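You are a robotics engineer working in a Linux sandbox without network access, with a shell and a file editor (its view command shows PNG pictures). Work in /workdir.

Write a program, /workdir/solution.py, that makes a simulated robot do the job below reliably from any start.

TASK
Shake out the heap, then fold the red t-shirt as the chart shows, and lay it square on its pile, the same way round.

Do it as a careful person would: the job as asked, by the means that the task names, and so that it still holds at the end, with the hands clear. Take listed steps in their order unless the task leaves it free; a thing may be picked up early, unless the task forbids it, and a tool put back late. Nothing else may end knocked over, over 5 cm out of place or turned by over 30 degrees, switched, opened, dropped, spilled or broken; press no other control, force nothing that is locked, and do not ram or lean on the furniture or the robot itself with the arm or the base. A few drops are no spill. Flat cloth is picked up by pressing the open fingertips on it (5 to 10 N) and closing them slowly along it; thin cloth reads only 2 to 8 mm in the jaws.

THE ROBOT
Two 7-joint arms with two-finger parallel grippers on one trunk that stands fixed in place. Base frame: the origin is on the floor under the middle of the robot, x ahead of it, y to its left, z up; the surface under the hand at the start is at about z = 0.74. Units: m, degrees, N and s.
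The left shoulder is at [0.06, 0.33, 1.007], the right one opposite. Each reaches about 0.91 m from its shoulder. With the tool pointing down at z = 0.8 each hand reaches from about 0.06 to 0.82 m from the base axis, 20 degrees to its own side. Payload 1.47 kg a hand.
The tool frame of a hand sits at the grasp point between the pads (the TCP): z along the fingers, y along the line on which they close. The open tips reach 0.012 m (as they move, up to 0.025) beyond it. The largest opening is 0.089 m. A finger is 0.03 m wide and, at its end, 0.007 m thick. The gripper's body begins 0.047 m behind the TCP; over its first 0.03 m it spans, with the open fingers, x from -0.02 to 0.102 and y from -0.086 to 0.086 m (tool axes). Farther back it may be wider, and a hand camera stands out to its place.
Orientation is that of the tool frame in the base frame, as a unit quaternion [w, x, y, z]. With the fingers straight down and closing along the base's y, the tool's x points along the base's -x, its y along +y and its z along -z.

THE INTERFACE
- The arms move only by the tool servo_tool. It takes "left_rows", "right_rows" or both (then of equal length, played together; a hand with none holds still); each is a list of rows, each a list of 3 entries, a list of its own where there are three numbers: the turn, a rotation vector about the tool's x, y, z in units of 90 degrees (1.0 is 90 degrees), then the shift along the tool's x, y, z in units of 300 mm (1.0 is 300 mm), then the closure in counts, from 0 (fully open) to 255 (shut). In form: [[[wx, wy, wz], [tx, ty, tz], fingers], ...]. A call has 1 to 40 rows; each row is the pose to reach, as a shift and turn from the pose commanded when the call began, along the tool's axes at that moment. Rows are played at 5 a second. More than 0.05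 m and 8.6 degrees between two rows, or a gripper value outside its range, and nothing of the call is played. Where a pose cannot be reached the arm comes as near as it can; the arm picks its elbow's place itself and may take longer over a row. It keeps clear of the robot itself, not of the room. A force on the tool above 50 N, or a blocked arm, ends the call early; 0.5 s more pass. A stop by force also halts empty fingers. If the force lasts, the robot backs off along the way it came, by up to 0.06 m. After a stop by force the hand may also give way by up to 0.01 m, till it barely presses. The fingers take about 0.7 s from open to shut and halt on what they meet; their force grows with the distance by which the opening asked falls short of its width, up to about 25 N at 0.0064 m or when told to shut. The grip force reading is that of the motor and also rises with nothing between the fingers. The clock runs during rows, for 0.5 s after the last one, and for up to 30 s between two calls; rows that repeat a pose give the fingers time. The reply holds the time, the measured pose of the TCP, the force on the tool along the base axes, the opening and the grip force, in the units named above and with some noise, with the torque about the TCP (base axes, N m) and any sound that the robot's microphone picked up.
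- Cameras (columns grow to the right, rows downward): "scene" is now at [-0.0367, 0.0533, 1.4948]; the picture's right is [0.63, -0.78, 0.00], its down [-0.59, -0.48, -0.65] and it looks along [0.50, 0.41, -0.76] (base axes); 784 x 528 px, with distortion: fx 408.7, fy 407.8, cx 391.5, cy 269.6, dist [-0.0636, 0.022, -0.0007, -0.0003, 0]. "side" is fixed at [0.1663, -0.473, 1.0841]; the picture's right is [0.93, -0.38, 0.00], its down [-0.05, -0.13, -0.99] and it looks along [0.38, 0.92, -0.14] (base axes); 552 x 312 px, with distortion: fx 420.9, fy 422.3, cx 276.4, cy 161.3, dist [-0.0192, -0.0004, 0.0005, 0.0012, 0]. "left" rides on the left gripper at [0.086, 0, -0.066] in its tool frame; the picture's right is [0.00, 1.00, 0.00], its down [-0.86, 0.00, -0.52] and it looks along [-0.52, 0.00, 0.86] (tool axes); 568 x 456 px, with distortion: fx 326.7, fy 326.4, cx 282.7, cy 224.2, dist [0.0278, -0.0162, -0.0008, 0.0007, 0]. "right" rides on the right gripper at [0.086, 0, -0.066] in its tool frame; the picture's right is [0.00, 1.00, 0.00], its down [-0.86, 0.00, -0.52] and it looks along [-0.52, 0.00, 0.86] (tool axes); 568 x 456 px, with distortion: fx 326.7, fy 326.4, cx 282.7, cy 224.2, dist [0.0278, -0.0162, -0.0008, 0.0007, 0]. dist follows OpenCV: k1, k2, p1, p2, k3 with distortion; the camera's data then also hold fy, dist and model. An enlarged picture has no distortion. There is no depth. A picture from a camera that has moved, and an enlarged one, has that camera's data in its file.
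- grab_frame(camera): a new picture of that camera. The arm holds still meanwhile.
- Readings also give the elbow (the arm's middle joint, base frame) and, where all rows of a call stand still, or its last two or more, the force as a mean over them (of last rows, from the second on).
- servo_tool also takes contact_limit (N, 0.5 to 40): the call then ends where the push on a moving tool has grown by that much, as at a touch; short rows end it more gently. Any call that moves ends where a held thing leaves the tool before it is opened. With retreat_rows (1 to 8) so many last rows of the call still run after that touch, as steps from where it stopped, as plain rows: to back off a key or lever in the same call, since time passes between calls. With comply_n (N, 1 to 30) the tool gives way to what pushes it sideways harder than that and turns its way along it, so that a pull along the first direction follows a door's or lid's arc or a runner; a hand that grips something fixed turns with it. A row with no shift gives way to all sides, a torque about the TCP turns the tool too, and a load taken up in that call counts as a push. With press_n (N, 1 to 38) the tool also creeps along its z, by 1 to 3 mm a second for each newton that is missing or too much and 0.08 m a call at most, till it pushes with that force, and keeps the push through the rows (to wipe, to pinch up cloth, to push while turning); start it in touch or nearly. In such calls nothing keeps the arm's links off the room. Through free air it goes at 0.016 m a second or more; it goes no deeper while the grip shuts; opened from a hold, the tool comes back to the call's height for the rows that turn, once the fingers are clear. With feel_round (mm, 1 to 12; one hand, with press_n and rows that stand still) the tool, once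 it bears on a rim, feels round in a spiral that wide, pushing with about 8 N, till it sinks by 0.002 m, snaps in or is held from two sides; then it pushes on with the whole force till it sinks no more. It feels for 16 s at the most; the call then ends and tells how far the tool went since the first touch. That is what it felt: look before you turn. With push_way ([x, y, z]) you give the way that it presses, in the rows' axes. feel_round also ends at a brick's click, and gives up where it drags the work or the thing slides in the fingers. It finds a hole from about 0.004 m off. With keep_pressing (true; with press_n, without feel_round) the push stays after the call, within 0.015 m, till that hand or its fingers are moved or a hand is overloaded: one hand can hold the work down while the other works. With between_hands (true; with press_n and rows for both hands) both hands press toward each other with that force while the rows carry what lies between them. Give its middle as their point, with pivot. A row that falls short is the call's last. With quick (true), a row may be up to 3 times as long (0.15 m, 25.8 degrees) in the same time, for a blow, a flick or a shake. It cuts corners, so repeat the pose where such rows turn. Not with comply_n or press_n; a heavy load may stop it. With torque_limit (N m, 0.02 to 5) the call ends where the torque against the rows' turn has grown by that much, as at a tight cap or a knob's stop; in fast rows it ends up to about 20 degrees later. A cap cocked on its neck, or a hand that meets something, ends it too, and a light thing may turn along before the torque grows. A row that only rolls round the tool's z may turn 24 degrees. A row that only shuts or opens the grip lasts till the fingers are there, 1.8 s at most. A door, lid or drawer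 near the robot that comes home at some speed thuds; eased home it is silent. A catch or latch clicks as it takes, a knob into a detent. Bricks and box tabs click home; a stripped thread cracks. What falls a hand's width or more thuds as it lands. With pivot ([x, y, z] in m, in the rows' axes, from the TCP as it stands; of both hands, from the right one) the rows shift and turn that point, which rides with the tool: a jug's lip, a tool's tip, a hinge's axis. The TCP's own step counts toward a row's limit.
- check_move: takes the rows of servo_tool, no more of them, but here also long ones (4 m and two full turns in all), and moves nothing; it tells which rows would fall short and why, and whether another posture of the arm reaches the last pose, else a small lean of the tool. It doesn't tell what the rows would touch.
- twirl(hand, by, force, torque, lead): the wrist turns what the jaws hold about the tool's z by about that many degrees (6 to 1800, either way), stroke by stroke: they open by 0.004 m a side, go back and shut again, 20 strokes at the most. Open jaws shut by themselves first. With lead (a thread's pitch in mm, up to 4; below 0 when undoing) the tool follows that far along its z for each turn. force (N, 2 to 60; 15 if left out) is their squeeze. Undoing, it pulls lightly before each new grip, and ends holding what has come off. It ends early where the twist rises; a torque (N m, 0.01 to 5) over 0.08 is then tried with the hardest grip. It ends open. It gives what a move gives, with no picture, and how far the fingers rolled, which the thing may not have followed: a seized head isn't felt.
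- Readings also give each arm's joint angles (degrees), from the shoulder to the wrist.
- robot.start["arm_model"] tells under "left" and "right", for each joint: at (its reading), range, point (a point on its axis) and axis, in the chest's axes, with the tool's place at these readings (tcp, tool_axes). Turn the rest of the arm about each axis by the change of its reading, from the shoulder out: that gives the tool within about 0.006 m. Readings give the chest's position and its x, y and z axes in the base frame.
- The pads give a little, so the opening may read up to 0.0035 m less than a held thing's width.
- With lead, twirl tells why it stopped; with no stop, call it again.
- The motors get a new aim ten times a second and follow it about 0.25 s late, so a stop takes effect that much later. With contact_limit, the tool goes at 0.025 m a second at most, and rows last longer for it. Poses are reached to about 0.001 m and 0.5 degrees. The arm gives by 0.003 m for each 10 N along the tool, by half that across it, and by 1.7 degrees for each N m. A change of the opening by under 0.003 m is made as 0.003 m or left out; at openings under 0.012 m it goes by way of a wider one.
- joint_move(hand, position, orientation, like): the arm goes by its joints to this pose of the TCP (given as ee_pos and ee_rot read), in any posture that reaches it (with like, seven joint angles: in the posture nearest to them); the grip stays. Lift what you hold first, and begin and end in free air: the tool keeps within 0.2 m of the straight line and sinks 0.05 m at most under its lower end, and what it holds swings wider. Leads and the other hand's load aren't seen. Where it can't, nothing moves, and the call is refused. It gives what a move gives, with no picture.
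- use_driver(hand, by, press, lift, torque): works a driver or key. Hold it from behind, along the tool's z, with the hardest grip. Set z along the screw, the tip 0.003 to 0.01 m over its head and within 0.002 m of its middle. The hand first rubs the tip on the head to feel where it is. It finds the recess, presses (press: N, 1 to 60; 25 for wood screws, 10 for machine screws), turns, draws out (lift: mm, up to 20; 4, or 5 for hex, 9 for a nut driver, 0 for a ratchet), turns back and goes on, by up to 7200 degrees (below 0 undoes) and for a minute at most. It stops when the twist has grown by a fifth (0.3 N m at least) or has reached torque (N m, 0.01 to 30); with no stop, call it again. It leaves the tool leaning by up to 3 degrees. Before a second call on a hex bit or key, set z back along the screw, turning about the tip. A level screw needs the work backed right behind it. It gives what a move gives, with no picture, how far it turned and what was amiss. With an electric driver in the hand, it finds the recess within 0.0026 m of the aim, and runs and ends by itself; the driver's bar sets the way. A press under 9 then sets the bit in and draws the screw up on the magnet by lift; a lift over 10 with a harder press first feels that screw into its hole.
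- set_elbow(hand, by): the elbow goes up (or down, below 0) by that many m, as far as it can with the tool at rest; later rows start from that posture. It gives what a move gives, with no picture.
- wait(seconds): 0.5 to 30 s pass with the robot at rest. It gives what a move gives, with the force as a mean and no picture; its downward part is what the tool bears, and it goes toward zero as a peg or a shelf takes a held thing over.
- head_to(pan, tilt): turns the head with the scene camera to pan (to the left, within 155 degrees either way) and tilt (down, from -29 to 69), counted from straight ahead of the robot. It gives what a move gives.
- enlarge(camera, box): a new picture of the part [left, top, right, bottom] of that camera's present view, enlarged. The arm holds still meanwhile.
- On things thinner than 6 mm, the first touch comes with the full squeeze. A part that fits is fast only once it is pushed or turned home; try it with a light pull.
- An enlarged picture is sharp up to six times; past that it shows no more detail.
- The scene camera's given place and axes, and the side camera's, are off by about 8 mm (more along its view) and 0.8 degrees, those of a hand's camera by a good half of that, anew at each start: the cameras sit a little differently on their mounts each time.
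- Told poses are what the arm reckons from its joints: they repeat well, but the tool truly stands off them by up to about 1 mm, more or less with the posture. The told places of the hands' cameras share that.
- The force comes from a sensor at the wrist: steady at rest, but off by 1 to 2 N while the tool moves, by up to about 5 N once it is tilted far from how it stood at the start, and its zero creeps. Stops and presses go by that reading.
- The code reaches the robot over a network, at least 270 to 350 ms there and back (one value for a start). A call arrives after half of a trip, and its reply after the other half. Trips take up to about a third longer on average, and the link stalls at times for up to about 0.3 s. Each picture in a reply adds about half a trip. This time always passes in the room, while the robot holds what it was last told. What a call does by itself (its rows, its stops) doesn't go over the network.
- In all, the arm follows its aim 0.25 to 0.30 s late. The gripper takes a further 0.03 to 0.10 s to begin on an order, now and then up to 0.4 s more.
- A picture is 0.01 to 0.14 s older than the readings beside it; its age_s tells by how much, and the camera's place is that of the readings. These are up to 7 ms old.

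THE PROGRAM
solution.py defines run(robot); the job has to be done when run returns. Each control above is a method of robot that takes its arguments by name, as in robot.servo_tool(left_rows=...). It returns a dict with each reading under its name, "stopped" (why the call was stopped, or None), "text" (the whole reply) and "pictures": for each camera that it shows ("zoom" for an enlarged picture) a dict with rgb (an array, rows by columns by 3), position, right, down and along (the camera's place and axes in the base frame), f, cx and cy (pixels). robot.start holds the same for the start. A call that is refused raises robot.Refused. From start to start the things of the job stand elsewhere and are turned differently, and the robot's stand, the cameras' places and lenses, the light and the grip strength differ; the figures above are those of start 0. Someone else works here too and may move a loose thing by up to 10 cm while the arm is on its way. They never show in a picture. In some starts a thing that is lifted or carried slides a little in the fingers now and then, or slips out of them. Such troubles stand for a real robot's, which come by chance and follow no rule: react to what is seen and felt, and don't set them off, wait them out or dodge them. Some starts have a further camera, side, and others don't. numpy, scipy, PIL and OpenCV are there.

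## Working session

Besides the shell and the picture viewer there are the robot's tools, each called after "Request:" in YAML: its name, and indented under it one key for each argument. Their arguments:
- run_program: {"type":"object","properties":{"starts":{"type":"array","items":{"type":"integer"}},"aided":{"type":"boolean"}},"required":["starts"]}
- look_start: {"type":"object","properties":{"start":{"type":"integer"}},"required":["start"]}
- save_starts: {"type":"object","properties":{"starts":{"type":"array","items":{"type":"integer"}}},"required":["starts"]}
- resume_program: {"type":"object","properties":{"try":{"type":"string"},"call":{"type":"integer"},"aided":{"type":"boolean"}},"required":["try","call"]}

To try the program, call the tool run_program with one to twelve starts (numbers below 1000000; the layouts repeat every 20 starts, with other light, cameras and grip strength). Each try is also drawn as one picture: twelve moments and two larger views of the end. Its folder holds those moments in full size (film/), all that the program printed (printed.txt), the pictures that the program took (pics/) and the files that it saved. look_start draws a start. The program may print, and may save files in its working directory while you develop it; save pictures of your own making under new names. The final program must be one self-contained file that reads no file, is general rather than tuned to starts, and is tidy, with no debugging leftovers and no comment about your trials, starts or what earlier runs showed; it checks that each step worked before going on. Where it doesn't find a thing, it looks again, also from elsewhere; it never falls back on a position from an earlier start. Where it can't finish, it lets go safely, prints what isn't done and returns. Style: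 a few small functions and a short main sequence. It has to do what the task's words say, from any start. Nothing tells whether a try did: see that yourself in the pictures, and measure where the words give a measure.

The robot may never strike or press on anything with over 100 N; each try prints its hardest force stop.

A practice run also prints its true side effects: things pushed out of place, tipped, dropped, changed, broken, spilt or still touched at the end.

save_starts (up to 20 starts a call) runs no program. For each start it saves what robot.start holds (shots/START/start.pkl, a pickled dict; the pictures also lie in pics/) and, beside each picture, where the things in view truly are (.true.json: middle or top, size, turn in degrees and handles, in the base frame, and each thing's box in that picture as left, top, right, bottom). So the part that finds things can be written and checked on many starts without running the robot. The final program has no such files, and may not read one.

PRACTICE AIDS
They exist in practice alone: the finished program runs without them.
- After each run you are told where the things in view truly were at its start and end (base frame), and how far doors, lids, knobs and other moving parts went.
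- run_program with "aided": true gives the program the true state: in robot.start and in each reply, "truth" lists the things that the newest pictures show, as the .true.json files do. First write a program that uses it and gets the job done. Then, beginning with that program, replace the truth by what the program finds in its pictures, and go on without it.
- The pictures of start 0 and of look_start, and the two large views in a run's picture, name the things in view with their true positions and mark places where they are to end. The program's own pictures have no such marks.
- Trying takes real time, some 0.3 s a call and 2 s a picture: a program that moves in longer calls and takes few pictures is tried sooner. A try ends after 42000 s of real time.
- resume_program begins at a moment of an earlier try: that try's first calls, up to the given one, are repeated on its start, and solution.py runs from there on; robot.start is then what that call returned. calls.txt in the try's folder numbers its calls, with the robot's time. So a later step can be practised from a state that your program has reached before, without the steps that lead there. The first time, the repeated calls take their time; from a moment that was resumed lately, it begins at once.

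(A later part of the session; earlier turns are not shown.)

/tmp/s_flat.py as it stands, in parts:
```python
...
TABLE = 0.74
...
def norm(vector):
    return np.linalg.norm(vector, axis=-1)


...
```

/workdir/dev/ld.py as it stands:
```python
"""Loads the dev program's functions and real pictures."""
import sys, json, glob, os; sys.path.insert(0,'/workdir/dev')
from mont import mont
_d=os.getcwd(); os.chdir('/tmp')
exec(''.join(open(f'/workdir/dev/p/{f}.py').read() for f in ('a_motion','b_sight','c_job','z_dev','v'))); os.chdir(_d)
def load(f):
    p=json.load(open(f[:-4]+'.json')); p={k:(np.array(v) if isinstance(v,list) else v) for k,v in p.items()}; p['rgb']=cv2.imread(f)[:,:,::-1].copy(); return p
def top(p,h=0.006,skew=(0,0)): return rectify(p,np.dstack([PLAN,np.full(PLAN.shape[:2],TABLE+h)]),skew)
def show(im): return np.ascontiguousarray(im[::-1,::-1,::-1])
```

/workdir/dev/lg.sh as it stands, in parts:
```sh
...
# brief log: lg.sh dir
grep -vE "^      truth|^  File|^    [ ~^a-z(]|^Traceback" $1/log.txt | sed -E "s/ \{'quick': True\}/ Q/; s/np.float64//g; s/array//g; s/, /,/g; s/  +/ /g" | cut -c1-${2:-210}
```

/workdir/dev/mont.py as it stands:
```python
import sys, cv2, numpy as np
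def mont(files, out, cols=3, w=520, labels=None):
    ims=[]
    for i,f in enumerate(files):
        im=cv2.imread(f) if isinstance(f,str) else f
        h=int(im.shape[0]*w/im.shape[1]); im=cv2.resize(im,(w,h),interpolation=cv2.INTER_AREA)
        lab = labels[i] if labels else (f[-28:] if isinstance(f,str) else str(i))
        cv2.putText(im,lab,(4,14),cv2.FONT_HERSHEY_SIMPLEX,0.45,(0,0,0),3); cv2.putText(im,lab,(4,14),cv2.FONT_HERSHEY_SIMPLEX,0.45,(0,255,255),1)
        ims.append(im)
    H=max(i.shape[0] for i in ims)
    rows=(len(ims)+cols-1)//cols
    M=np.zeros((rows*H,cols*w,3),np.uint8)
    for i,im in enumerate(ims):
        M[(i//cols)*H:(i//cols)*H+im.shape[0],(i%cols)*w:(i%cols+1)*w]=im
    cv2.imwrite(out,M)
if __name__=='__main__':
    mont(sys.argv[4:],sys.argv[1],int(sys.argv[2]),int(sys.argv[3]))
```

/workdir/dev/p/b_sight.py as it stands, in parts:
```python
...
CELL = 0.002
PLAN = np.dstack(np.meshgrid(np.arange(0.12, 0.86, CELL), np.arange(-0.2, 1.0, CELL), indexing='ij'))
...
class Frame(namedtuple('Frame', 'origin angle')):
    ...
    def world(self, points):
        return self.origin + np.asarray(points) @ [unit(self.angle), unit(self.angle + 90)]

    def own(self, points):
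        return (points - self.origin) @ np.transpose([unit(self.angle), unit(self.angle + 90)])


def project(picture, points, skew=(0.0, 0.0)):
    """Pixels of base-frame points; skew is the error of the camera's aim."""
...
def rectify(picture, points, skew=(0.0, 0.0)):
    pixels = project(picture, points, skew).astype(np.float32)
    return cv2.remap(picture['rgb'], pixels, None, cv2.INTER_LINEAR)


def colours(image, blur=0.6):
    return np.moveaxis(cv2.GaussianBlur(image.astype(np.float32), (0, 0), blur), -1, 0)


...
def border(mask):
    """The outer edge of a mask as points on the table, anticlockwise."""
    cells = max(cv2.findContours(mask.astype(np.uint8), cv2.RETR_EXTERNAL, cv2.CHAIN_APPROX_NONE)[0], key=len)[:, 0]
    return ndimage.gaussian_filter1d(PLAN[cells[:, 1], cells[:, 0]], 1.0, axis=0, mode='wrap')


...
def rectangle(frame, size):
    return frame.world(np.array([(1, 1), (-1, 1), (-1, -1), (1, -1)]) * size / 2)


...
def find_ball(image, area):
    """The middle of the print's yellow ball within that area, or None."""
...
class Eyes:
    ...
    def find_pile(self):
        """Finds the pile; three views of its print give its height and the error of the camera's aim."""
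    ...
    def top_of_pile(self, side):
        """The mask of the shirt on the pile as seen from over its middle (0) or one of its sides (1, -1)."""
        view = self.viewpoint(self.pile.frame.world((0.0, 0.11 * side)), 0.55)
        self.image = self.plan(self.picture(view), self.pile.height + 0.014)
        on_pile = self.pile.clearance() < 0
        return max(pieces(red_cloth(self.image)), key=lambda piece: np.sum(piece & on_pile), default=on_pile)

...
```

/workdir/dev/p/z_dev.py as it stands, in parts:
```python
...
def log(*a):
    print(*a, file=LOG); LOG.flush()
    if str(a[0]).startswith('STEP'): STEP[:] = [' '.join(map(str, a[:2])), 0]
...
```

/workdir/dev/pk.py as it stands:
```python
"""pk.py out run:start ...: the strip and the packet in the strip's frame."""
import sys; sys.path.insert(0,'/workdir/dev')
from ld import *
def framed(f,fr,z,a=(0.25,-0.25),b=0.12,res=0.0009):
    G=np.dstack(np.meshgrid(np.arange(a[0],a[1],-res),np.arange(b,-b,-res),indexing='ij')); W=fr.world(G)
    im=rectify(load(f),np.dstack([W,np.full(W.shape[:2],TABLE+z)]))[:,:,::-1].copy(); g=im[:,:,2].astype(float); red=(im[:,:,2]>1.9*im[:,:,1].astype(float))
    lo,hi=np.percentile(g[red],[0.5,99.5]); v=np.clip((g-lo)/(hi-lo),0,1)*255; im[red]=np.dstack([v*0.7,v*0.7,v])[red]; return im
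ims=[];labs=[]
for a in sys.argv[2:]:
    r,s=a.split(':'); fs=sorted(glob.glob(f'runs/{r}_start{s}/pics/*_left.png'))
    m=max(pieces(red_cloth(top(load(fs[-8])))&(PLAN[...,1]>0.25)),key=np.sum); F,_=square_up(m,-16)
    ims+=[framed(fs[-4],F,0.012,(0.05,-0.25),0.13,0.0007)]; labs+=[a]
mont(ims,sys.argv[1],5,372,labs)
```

```bash
cd /workdir; cat runs/024_start*/printed.txt; for d in runs/024_start*; do echo $d $(grep -h "VARIANT" $d/log.txt | cut -c1-100); grep -h "^folded\|^on pile\|  side\|SETBACK\|STOP\|ASTRAY\|MISSED" $d/log.txt | tail -5 | sed 's/Frame(origin=array//; s/np.float64//' | cut -c1-170; done
cat > dev/fs.py <<'E'
"""fs.py run out: the laid shirt in the pile's frame as the program saw it (blue = pile, yellow = 12.5 mm more), with its measures."""
import sys; sys.path.insert(0,'/workdir/dev')
from ld import *
class E(Eyes):
    def __init__(s,fs): s.skew,s.pile,s.image,s.fs=(0.0,0.0),None,None,list(fs)
    def picture(s,view): return load(s.fs.pop(0))
ims=[];labs=[]
for d in sorted(glob.glob(f'runs/{sys.argv[1]}_start*'),key=lambda d:int(d.split('start')[1])):
    s=int(d.split('start')[1]); fs=sorted(glob.glob(d+'/pics/*_left.png')); e=E(fs[-7:-4])
    try: e.find_pile()
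    except Exception as x: print(s,'no pile',x); continue
    P=e.pile; z=P.height+0.012; res=0.0006
    G=np.dstack(np.meshgrid(np.arange(0.15,-0.15,-res),np.arange(0.13,-0.13,-res),indexing='ij')); W=np.dstack([P.frame.world(G),np.full(G.shape[:2],TABLE+z)])
    im=rectify(load(fs[-3]),W,e.skew); r,g,b=colours(im,1.5); m=ndimage.binary_fill_holes(ndimage.binary_opening((r>1.9*g+3)&(g<1.45*b+6),iterations=2)); l,n=ndimage.label(m); m=l==l[l.shape[0]//2,l.shape[1]//2]
    o=G[m]*1000; rb=np.percentile(o,[2,98],axis=0); size=np.ptp(rb,axis=0)/0.96; c=rb.mean(0)
    e.fs=fs[-3:]; mm=e.top_of_pile(0); ball=find_ball(e.image,mm); sides=[]
    for side in (1,-1):
        up,out=(P.frame.own(border(e.top_of_pile(side)))*[1,side]).T; out=out[(np.abs(up)<0.09)&(out>0.05)]*1000
        sides.append(f"{out.max():.0f}/{np.median(out):.0f}/{np.percentile(out,25):.0f}")
    print(s,'h',round(P.height*1000),'pile',(P.size*1000).round(),'| full',np.ptp(o,axis=0).round(),'body',size.round(),'off',c.round(),'| fold',o[:,0].min().round(),'collar',o[:,0].max().round(),'L',sides[0],'R',sides[1],'| ball',None if ball is None else (P.frame.own(ball)*1000).round())
    im=im[:,:,::-1].copy(); im=np.clip(255*(im/np.percentile(im,97))**0.75*0.95,0,255).astype(np.uint8); px=lambda a,b:(int((0.13-b)/res),int((0.15-a)/res))
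    cv2.rectangle(im,px(*P.size/2),px(*-P.size/2),(255,0,0),1); cv2.rectangle(im,px(*(P.size/2+0.0125)),px(*-(P.size/2+0.0125)),(0,220,220),1); ims.append(im); labs.append(str(s))
mont(ims,sys.argv[2],4,434,labs)
E
python3 dev/fs.py 023 dev/m2.png; python3 dev/fs.py 024 dev/m1.png
```

```text
runs/024_start1041 VARIANT 1 {'limit': 400, 'take_off': 0, 'slips': [], 'later': 0.0, 'deep': 1}
folded ([0.439, 0.402]), angle=(-18.65787858741358)) size [0.422 0.165] out [0.008 0.003] fill 0.966
folded ([0.334, 0.437]), angle=(-19.15787858741358)) size [0.198 0.168] out [0.005 0.003] fill 0.979
on pile edges [-0.111 -0.087] [0.105 0.092] misfit 0.005 ball [-0.053  0.013]
  side 1 max 0.092 median 0.091
  side -1 max 0.097 median 0.089
runs/024_start1042 VARIANT 2 {'limit': 400, 'take_off': 0, 'slips': [], 'later': 0.0}
folded ([0.445, 0.412]), angle=(-16.18583207982092)) size [0.423 0.163] out [0.01  0.003] fill 0.977
folded ([0.338, 0.442]), angle=(-18.18583207982092)) size [0.204 0.167] out [0.006 0.002] fill 0.973
on pile edges [-0.11 -0.09] [0.109 0.096] misfit 0.005 ball [-0.048  0.012]
  side 1 max 0.098 median 0.094
  side -1 max 0.094 median 0.089
runs/024_start1043 VARIANT 3 {'limit': 400, 'take_off': 0, 'slips': [], 'later': 0.0}
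folded ([0.453, 0.407]), angle=(-17.221231524605727)) size [0.425 0.167] out [0.007 0.003] fill 0.989
folded ([0.336, 0.442]), angle=(-17.221231524605727)) size [0.209 0.168] out [0.006 0.003] fill 0.988
on pile edges [-0.116 -0.087] [0.104 0.099] misfit 0.008 ball [-0.064 -0.003]
  side 1 max 0.101 median 0.094
  side -1 max 0.093 median 0.089
runs/024_start1046 VARIANT 6 {'limit': 400, 'take_off': 0, 'slips': [], 'later': 0.0}
folded ([0.454, 0.409]), angle=(-17.43672152485324)) size [0.427 0.167] out [0.008 0.003] fill 0.984
folded ([0.35 , 0.439]), angle=(-18.93672152485324)) size [0.202 0.173] out [0.006 0.003] fill 0.987
on pile edges [-0.111 -0.094] [0.114 0.088] misfit 0.01 ball [-0.049  0.   ]
  side 1 max 0.094 median 0.093
  side -1 max 0.102 median 0.093
runs/024_start1047 VARIANT 7 {'limit': 400, 'take_off': 0, 'slips': [], 'later': 0.0, 'deep': 1}
folded ([0.434, 0.428]), angle=(-17.381585496806363)) size [0.43  0.171] out [0.009 0.003] fill 0.979
folded ([0.321, 0.464]), angle=(-19.881585496806363)) size [0.209 0.176] out [0.012 0.004] fill 0.959
on pile edges [-0.119 -0.089] [0.102 0.099] misfit 0.01 ball [-0.067  0.017]
  side 1 max 0.099 median 0.094
  side -1 max 0.093 median 0.088
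runs/024_start1048 VARIANT 8 {'limit': 400, 'take_off': 0, 'slips': [], 'later': 0.0}
folded ([0.444, 0.408]), angle=(-13.28220435327446)) size [0.428 0.169] out [0.009 0.002] fill 0.986
folded ([0.335, 0.434]), angle=(-15.78220435327446)) size [0.203 0.172] out [0.009 0.004] fill 0.981
on pile edges [-0.115 -0.086] [0.106 0.093] misfit 0.007 ball [-0.058  0.005]
  side 1 max 0.094 median 0.093
  side -1 max 0.092 median 0.09
runs/024_start1050 VARIANT 10 {'limit': 400, 'take_off': 0, 'slips': [], 'later': 0.0, 'deep': 1}
folded ([0.446, 0.418]), angle=(-14.486667867645997)) size [0.413 0.158] out [0.01  0.003] fill 0.973
folded ([0.336, 0.443]), angle=(-16.486667867646)) size [0.198 0.165] out [0.007 0.003] fill 0.97
on pile edges [-0.114 -0.087] [0.106 0.093] misfit 0.005 ball [-0.055  0.003]
  side 1 max 0.093 median 0.092
  side -1 max 0.093 median 0.09
runs/024_start1053 VARIANT 13 {'limit': 400, 'take_off': 0, 'slips': [], 'later': 0.0}
folded ([0.438, 0.438]), angle=(-16.893577262856468)) size [0.432 0.174] out [0.008 0.002] fill 0.987
folded ([0.321, 0.47 ]), angle=(-14.893577262856468)) size [0.212 0.183] out [0.007 0.005] fill 0.975
on pile edges [-0.121 -0.094] [0.105 0.088] misfit 0.011 ball [-0.064 -0.009]
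  side 1 max 0.093 median 0.092
  side -1 max 0.097 median 0.092
runs/024_start1054 VARIANT 14 {'limit': 400, 'take_off': 0, 'slips': [], 'later': 0.0, 'deep': 1}
folded ([0.451, 0.397]), angle=(-22.853539137047456)) size [0.425 0.171] out [0.008 0.003] fill 0.973
folded ([0.344, 0.441]), angle=(-21.853539137047456)) size [0.211 0.173] out [0.007 0.01 ] fill 0.965
on pile edges [-0.117 -0.093] [0.107 0.094] misfit 0.008 ball [-0.059  0.002]
  side 1 max 0.094 median 0.092
  side -1 max 0.096 median 0.091
runs/024_start1055 VARIANT 15 {'limit': 400, 'take_off': 0, 'slips': [], 'later': 0.0}
folded ([0.446, 0.42 ]), angle=(-17.68972287183363)) size [0.419 0.171] out [0.008 0.003] fill 0.974
folded ([0.33 , 0.454]), angle=(-18.68972287183363)) size [0.204 0.175] out [0.009 0.002] fill 0.956
on pile edges [-0.108 -0.094] [0.106 0.096] misfit 0.01 ball False
runs/024_start1056 VARIANT 16 {'limit': 400, 'take_off': 0, 'slips': [], 'later': 0.0}
folded ([0.45 , 0.389]), angle=(-14.796685624969143)) size [0.428 0.166] out [0.008 0.003] fill 0.966
folded ([0.335, 0.421]), angle=(-20.296685624969143)) size [0.199 0.173] out [0.01  0.005] fill 0.959
on pile edges [-0.111 -0.084] [0.102 0.093] misfit 0.005 ball [-0.058  0.023]
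  side 1 max 0.098 median 0.092
  side -1 max 0.092 median 0.088
runs/024_start1058 VARIANT 18 {'limit': 400, 'take_off': 0, 'slips': [], 'later': 0.0}
folded ([0.438, 0.399]), angle=(-15.002000566947595)) size [0.434 0.167] out [0.01  0.003] fill 0.984
folded ([0.313, 0.429]), angle=(-18.502000566947594)) size [0.21  0.176] out [0.011 0.003] fill 0.953
on pile edges [-0.121 -0.089] [0.103 0.093] misfit 0.013 ball False
212 h 48 pile [218. 179.] | full [236. 194.] body [225. 187.] off [-3.  2.] | fold -118.0 collar 118.0 L 99/93/92 R 96/90/88 | ball [-45.   4.]
213 h 37 pile [219. 181.] | full [238. 206.] body [224. 192.] off [ 3. -2.] | fold -113.0 collar 125.0 L 99/92/91 R 102/98/93 | ball [-41.  -5.]
214 h 51 pile [216. 179.] | full [241. 199.] body [227. 190.] off [1. 1.] | fold -116.0 collar 125.0 L 97/93/93 R 95/92/91 | ball [-38.  -2.]
215 h 36 pile [222. 182.] | full [243. 205.] body [234. 194.] off [4. 1.] | fold -115.0 collar 128.0 L 101/95/93 R 102/96/93 | ball [-40.   2.]
216 h 38 pile [219. 181.] | full [244. 199.] body [232. 189.] off [ 5. -1.] | fold -114.0 collar 130.0 L 98/93/92 R 100/94/90 | ball [-39.  -5.]
217 h 42 pile [215. 179.] | full [238. 202.] body [227. 193.] off [ 4. -1.] | fold -112.0 collar 126.0 L 98/94/91 R 106/101/94 | ball [-37.  11.]
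218 h 42 pile [220. 182.] | full [244. 202.] body [232. 190.] off [4. 2.] | fold -114.0 collar 130.0 L 99/93/92 R 100/93/88 | ball [-32.  18.]
219 h 50 pile [218. 180.] | full [244. 194.] body [234. 188.] off [1. 4.] | fold -119.0 collar 125.0 L 102/98/96 R 93/90/89 | ball [-44.  -6.]
220 h 39 pile [220. 182.] | full [239. 195.] body [228. 189.] off [-1.  1.] | fold -118.0 collar 121.0 L 98/94/91 R 95/93/92 | ball [-49.  13.]
221 h 52 pile [219. 179.] | full [258. 193.] body [247. 185.] off [-3.  5.] | fold -130.0 collar 128.0 L 99/95/93 R 94/92/90 | ball [-40.   4.]
222 h 42 pile [217. 180.] | full [243. 196.] body [232. 187.] off [ 3. -5.] | fold -115.0 collar 128.0 L 93/92/91 R 104/100/98 | ball [-36.   4.]
223 h 45 pile [217. 179.] | full [244. 199.] body [231. 184.] off [0. 0.] | fold -118.0 collar 126.0 L 93/91/91 R 103/91/89 | ball [-39.  15.]
1041 h 41 pile [219. 180.] | full [224. 185.] body [214. 179.] off [-5.  3.] | fold -113.0 collar 110.0 L 92/91/91 R 97/89/88 | ball [-53.  13.]
1042 h 41 pile [218. 182.] | full [227. 191.] body [214. 181.] off [-3.  2.] | fold -112.0 collar 115.0 L 98/93/91 R 93/90/89 | ball [-48.  11.]
1043 h 37 pile [220. 180.] | full [230. 193.] body [217. 185.] off [-7.  3.] | fold -119.0 collar 110.0 L 100/93/90 R 94/90/88 | ball [-64.  -5.]
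1046 h 44 pile [218. 180.] | full [235. 192.] body [225. 181.] off [ 0. -2.] | fold -114.0 collar 121.0 L 94/93/92 R 102/92/90 | ball [-49.   0.]
1047 h 45 pile [218. 179.] | full [230. 197.] body [219. 186.] off [-10.   6.] | fold -122.0 collar 109.0 L 99/95/92 R 93/88/87 | ball [-67.  17.]
1048 h 47 pile [218. 179.] | full [232. 185.] body [219. 179.] off [-7.  3.] | fold -119.0 collar 113.0 L 94/93/92 R 92/90/88 | ball [-58.   5.]
1050 h 36 pile [221. 183.] | full [228. 187.] body [216. 178.] off [-6.  2.] | fold -117.0 collar 111.0 L 94/92/91 R 92/90/89 | ball [-55.   3.]
1053 h 49 pile [220. 181.] | full [235. 192.] body [225. 181.] off [-9. -2.] | fold -124.0 collar 110.0 L 93/92/92 R 97/92/88 | ball [-64.  -9.]
1054 h 52 pile [218. 180.] | full [235. 192.] body [221. 184.] off [-7.  1.] | fold -119.0 collar 115.0 L 94/92/91 R 96/91/89 | ball [-59.   2.]
1055 h 49 pile [214. 183.] | full [299. 260.] body [304. 264.] off [0. 0.] | fold -149.0 collar 150.0 L 115/112/111 R 93/89/86 | ball None
1056 h 56 pile [212. 176.] | full [221. 183.] body [210. 177.] off [-6.  4.] | fold -113.0 collar 107.0 L 98/92/91 R 92/88/87 | ball [-58.  23.]
1058 h 137 pile [197. 166.] | full [299. 260.] body [303. 263.] off [0. 0.] | fold -149.0 collar 150.0 L 142/115/67 R 84/79/77 | ball None
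```

View /workdir/dev/m1.png

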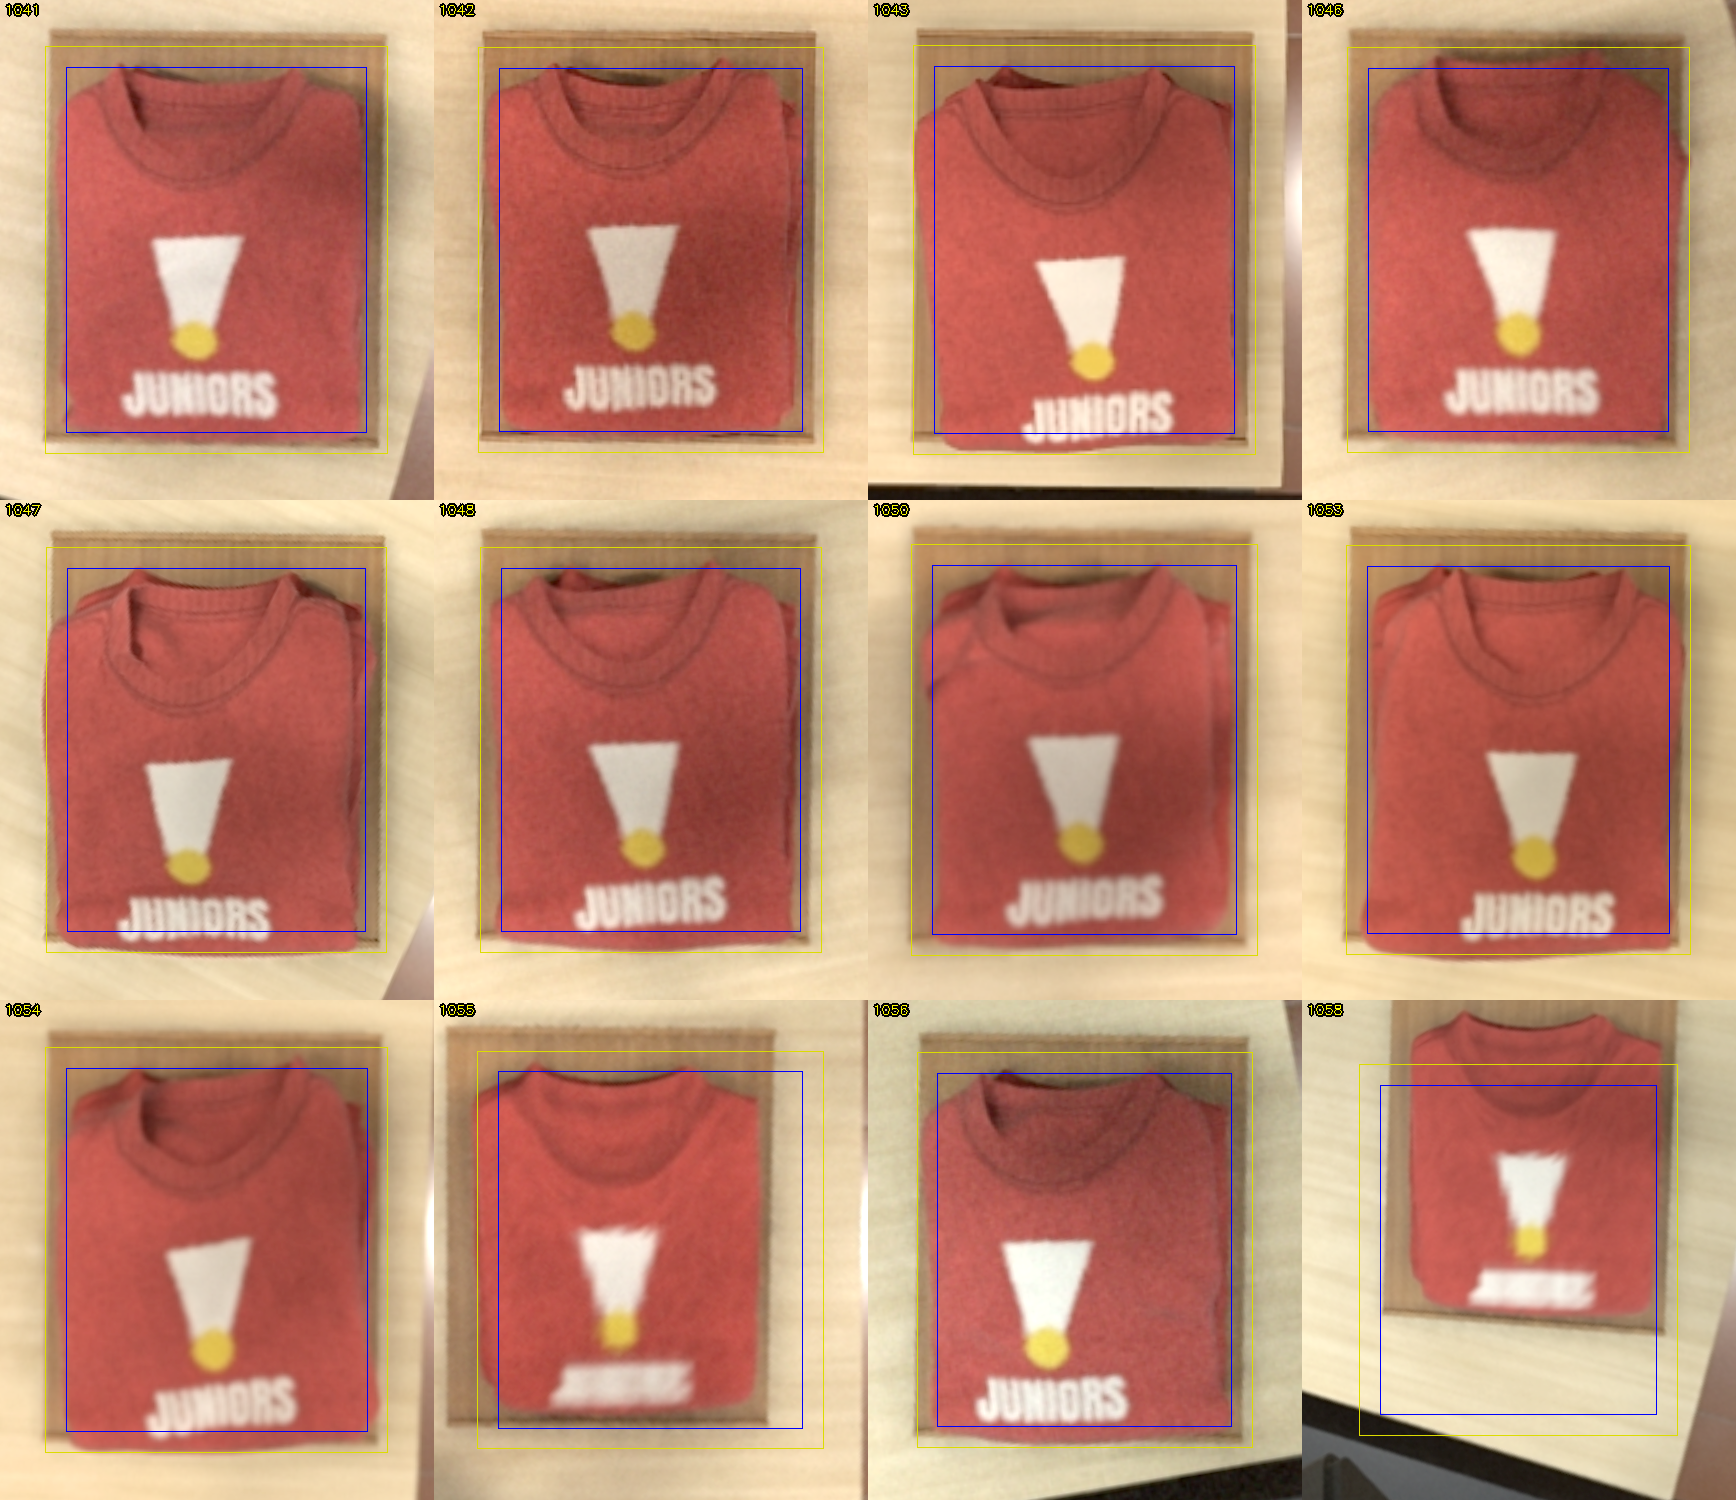

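```bash
cd /workdir; python3 - <<'E'
import sys; sys.path.insert(0,'/workdir/dev')
from ld import *
class E(Eyes):
    def __init__(s,fs): s.skew,s.pile,s.image,s.fs=(0.0,0.0),None,None,list(fs)
    def picture(s,view): return load(s.fs.pop(0))
ims=[]
for s in (1055,1058):
    fs=sorted(glob.glob(f'runs/024_start{s}/pics/*_left.png')); e=E(fs[-5:-2]); e.find_pile(); e.fs=fs[-1:]; m=e.top_of_pile(0)
    g,b=colours(e.image,1.0)[1:]; y=(g-b)*ndimage.binary_erosion(m,iterations=7); pk=np.unravel_index(np.argmax(y),y.shape); ball=(y>0.6*y[pk])&(norm(PLAN-PLAN[pk])<0.025)
    print(s,e.pile,'peak',e.pile.frame.own(PLAN[pk]),y[pk],g[pk],b[pk],ball.sum())
    c=((e.pile.frame.origin-PLAN[0,0])/CELL).astype(int); cut=lambda a:cv2.resize(show(a[c[0]-80:c[0]+80,c[1]-80:c[1]+80]),(560,560),interpolation=cv2.INTER_NEAREST)
    ims+=[cut(e.image),cut(np.dstack([m*255]*3).astype(np.uint8)),cut(np.dstack([np.clip(y*2,0,255)]*3).astype(np.uint8))]
mont(ims,'dev/m1.png',3,560,['']*6)
E
```

```text
1055 Pile(frame=Frame(origin=array([0.498, 0.074]), angle=np.float64(0.0)), size=array([0.22, 0.18]), height=np.float64(0.032775178138748196)) peak [0.062 0.08 ] 6.3297615 48.802036 42.472275 267
1058 Pile(frame=Frame(origin=array([0.428, 0.07 ]), angle=np.float64(12.528810501098633)), size=array([0.218, 0.179]), height=np.float64(0.04992488977875309)) peak [0.018 0.043] 5.9288025 52.72322 46.79442 334
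```

View /workdir/dev/m1.png

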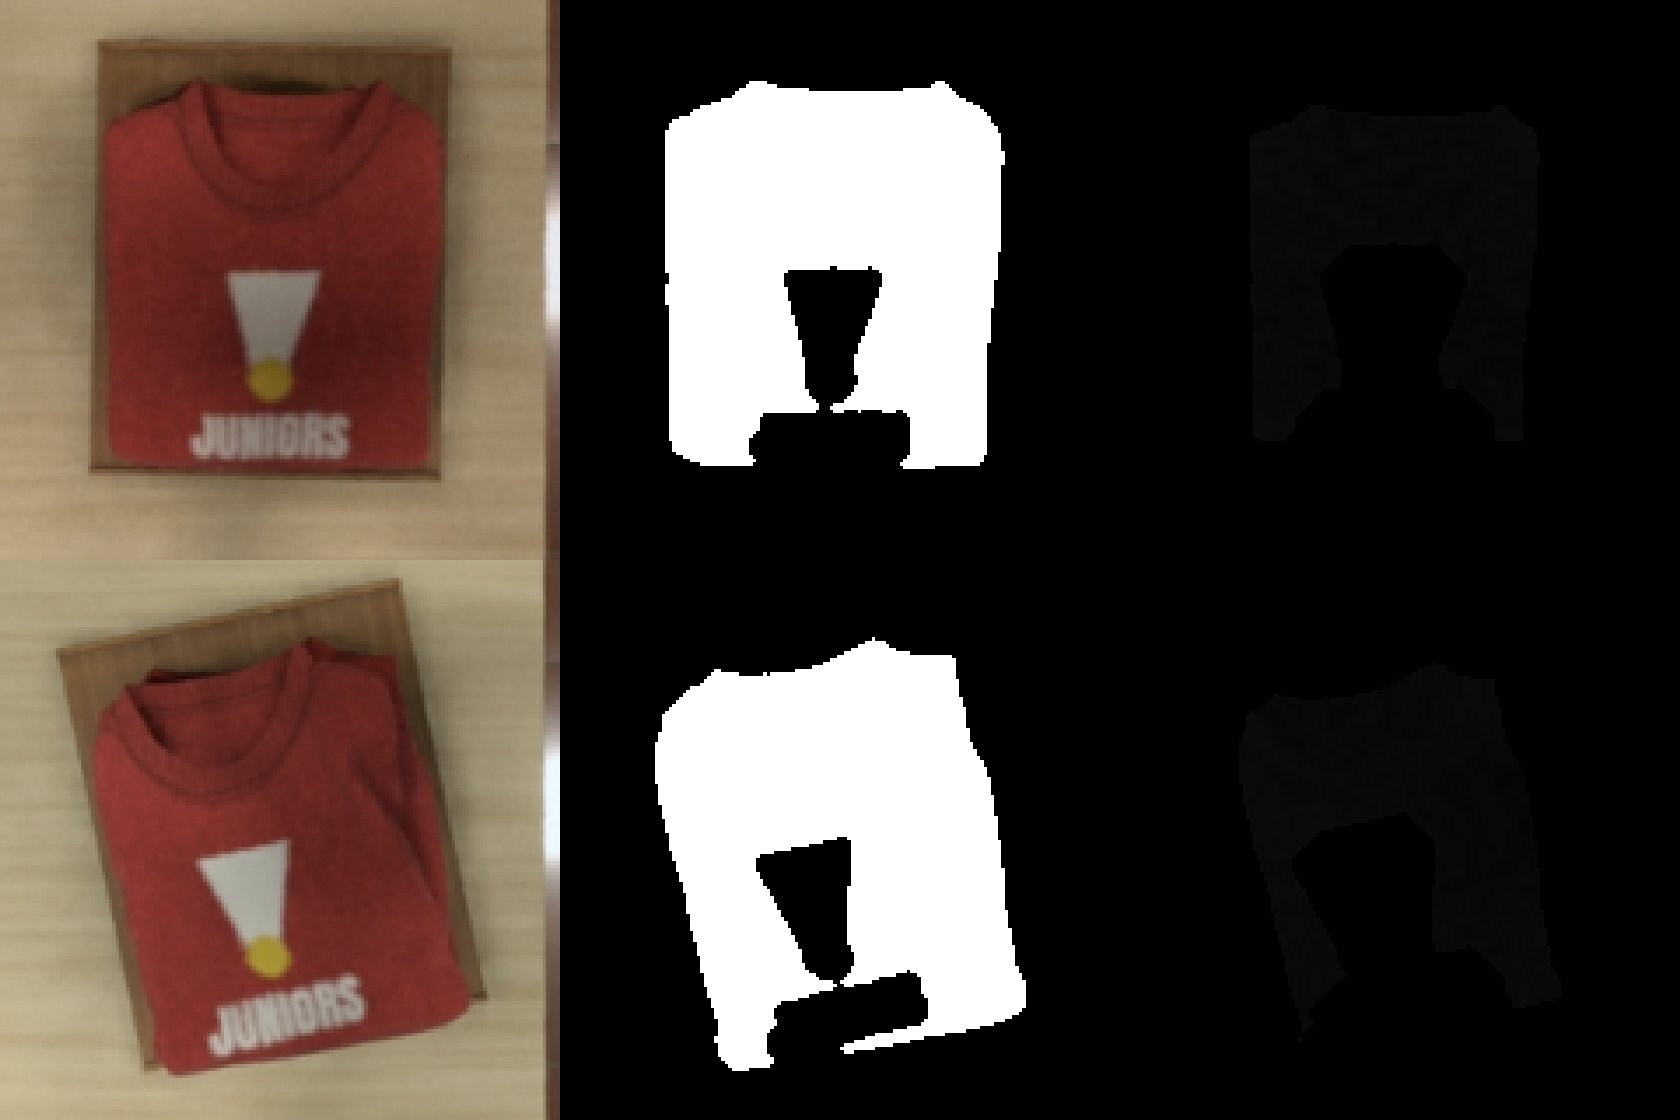

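```bash
cd /workdir; for d in runs/024_start*; do echo -n "$d "; grep "      truth \[\[" $d/log.txt | tail -1 | sed -E 's/.*top ([0-9.]+) centre.*corners(.*)/top \1 \2/'; done; ls runs/024_start1058/film; python3 dev/pk.py dev/m2.png 024:1041 024:1042 024:1043 024:1046 024:1047 024:1048 024:1050 024:1053 024:1054 024:1056; python3 - <<'E'
import sys; sys.path.insert(0,'/workdir/dev')
from ld import *
ims=[];labs=[]
for s in (1041,1042,1043,1046,1047,1048,1050,1053,1054,1055,1056,1058):
    f=sorted(glob.glob(f'runs/024_start{s}/pics/*_scene.png'))[-1]; P=load(f)
    t=open(f'runs/024_start{s}/log.txt').read(); import re
    c=eval(re.findall(r'centre (\[.*?\])',t)[-1]); px=project(P,np.array(c)).astype(int); im=P['rgb'][max(px[1]-70,0):px[1]+70,max(px[0]-85,0):px[0]+85,::-1]
    im=cv2.resize(im,(476,392),interpolation=cv2.INTER_CUBIC); ims.append(np.clip(255*(im/np.percentile(im,97))**0.75*0.95,0,255).astype(np.uint8)); labs.append(str(s))
mont(ims,'dev/m1.png',4,476,labs)
E
```

```text
runs/024_start1041 top 0.829  [[0.276, 0.117, 0.813], [0.317, -0.05, 0.805], [0.504, 0.004, 0.806], [0.46, 0.163, 0.8]]
runs/024_start1042 top 0.831  [[0.35, 0.146, 0.808], [0.359, -0.003, 0.805], [0.567, 0.012, 0.807], [0.546, 0.175, 0.8]]
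runs/024_start1043 top 0.822  [[0.244, 0.115, 0.806], [0.249, -0.053, 0.806], [0.44, -0.043, 0.81], [0.431, 0.131, 0.807]]
runs/024_start1046 top 0.824  [[0.278, 0.03, 0.806], [0.469, -0.029, 0.807], [0.522, 0.125, 0.799], [0.328, 0.184, 0.807]]
runs/024_start1047 top 0.83  [[0.322, 0.104, 0.81], [0.391, -0.05, 0.814], [0.566, 0.025, 0.799], [0.491, 0.186, 0.809]]
runs/024_start1048 top 0.824  [[0.363, 0.02, 0.809], [0.562, -0.008, 0.812], [0.589, 0.155, 0.801], [0.4, 0.187, 0.811]]
runs/024_start1050 top 0.834  [[0.372, 0.166, 0.808], [0.369, 0.006, 0.802], [0.587, 0.028, 0.798], [0.558, 0.161, 0.803]]
runs/024_start1053 top 0.826  [[0.344, 0.15, 0.809], [0.37, -0.02, 0.813], [0.567, 0.01, 0.802], [0.526, 0.183, 0.792]]
runs/024_start1054 top 0.831  [[0.307, 0.123, 0.809], [0.318, -0.046, 0.817], [0.525, -0.025, 0.802], [0.5, 0.122, 0.805]]
runs/024_start1055 top 0.827  [[0.396, 0.158, 0.809], [0.396, -0.012, 0.807], [0.582, -0.019, 0.796], [0.586, 0.165, 0.794]]
runs/024_start1056 top 0.83  [[0.246, -0.003, 0.817], [0.436, -0.018, 0.815], [0.459, 0.142, 0.792], [0.273, 0.167, 0.814]]
runs/024_start1058 top 0.83  [[0.298, 0.13, 0.811], [0.336, -0.035, 0.809], [0.518, 0.013, 0.812], [0.489, 0.171, 0.807]]
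00_0s.png
01_20s.png
02_39s.png
03_52s.png
04_73s.png
05_91s.png
06_110s.png
07_135s.png
08_162s.png
09_182s.png
10_214s.png
11_233s.png
```

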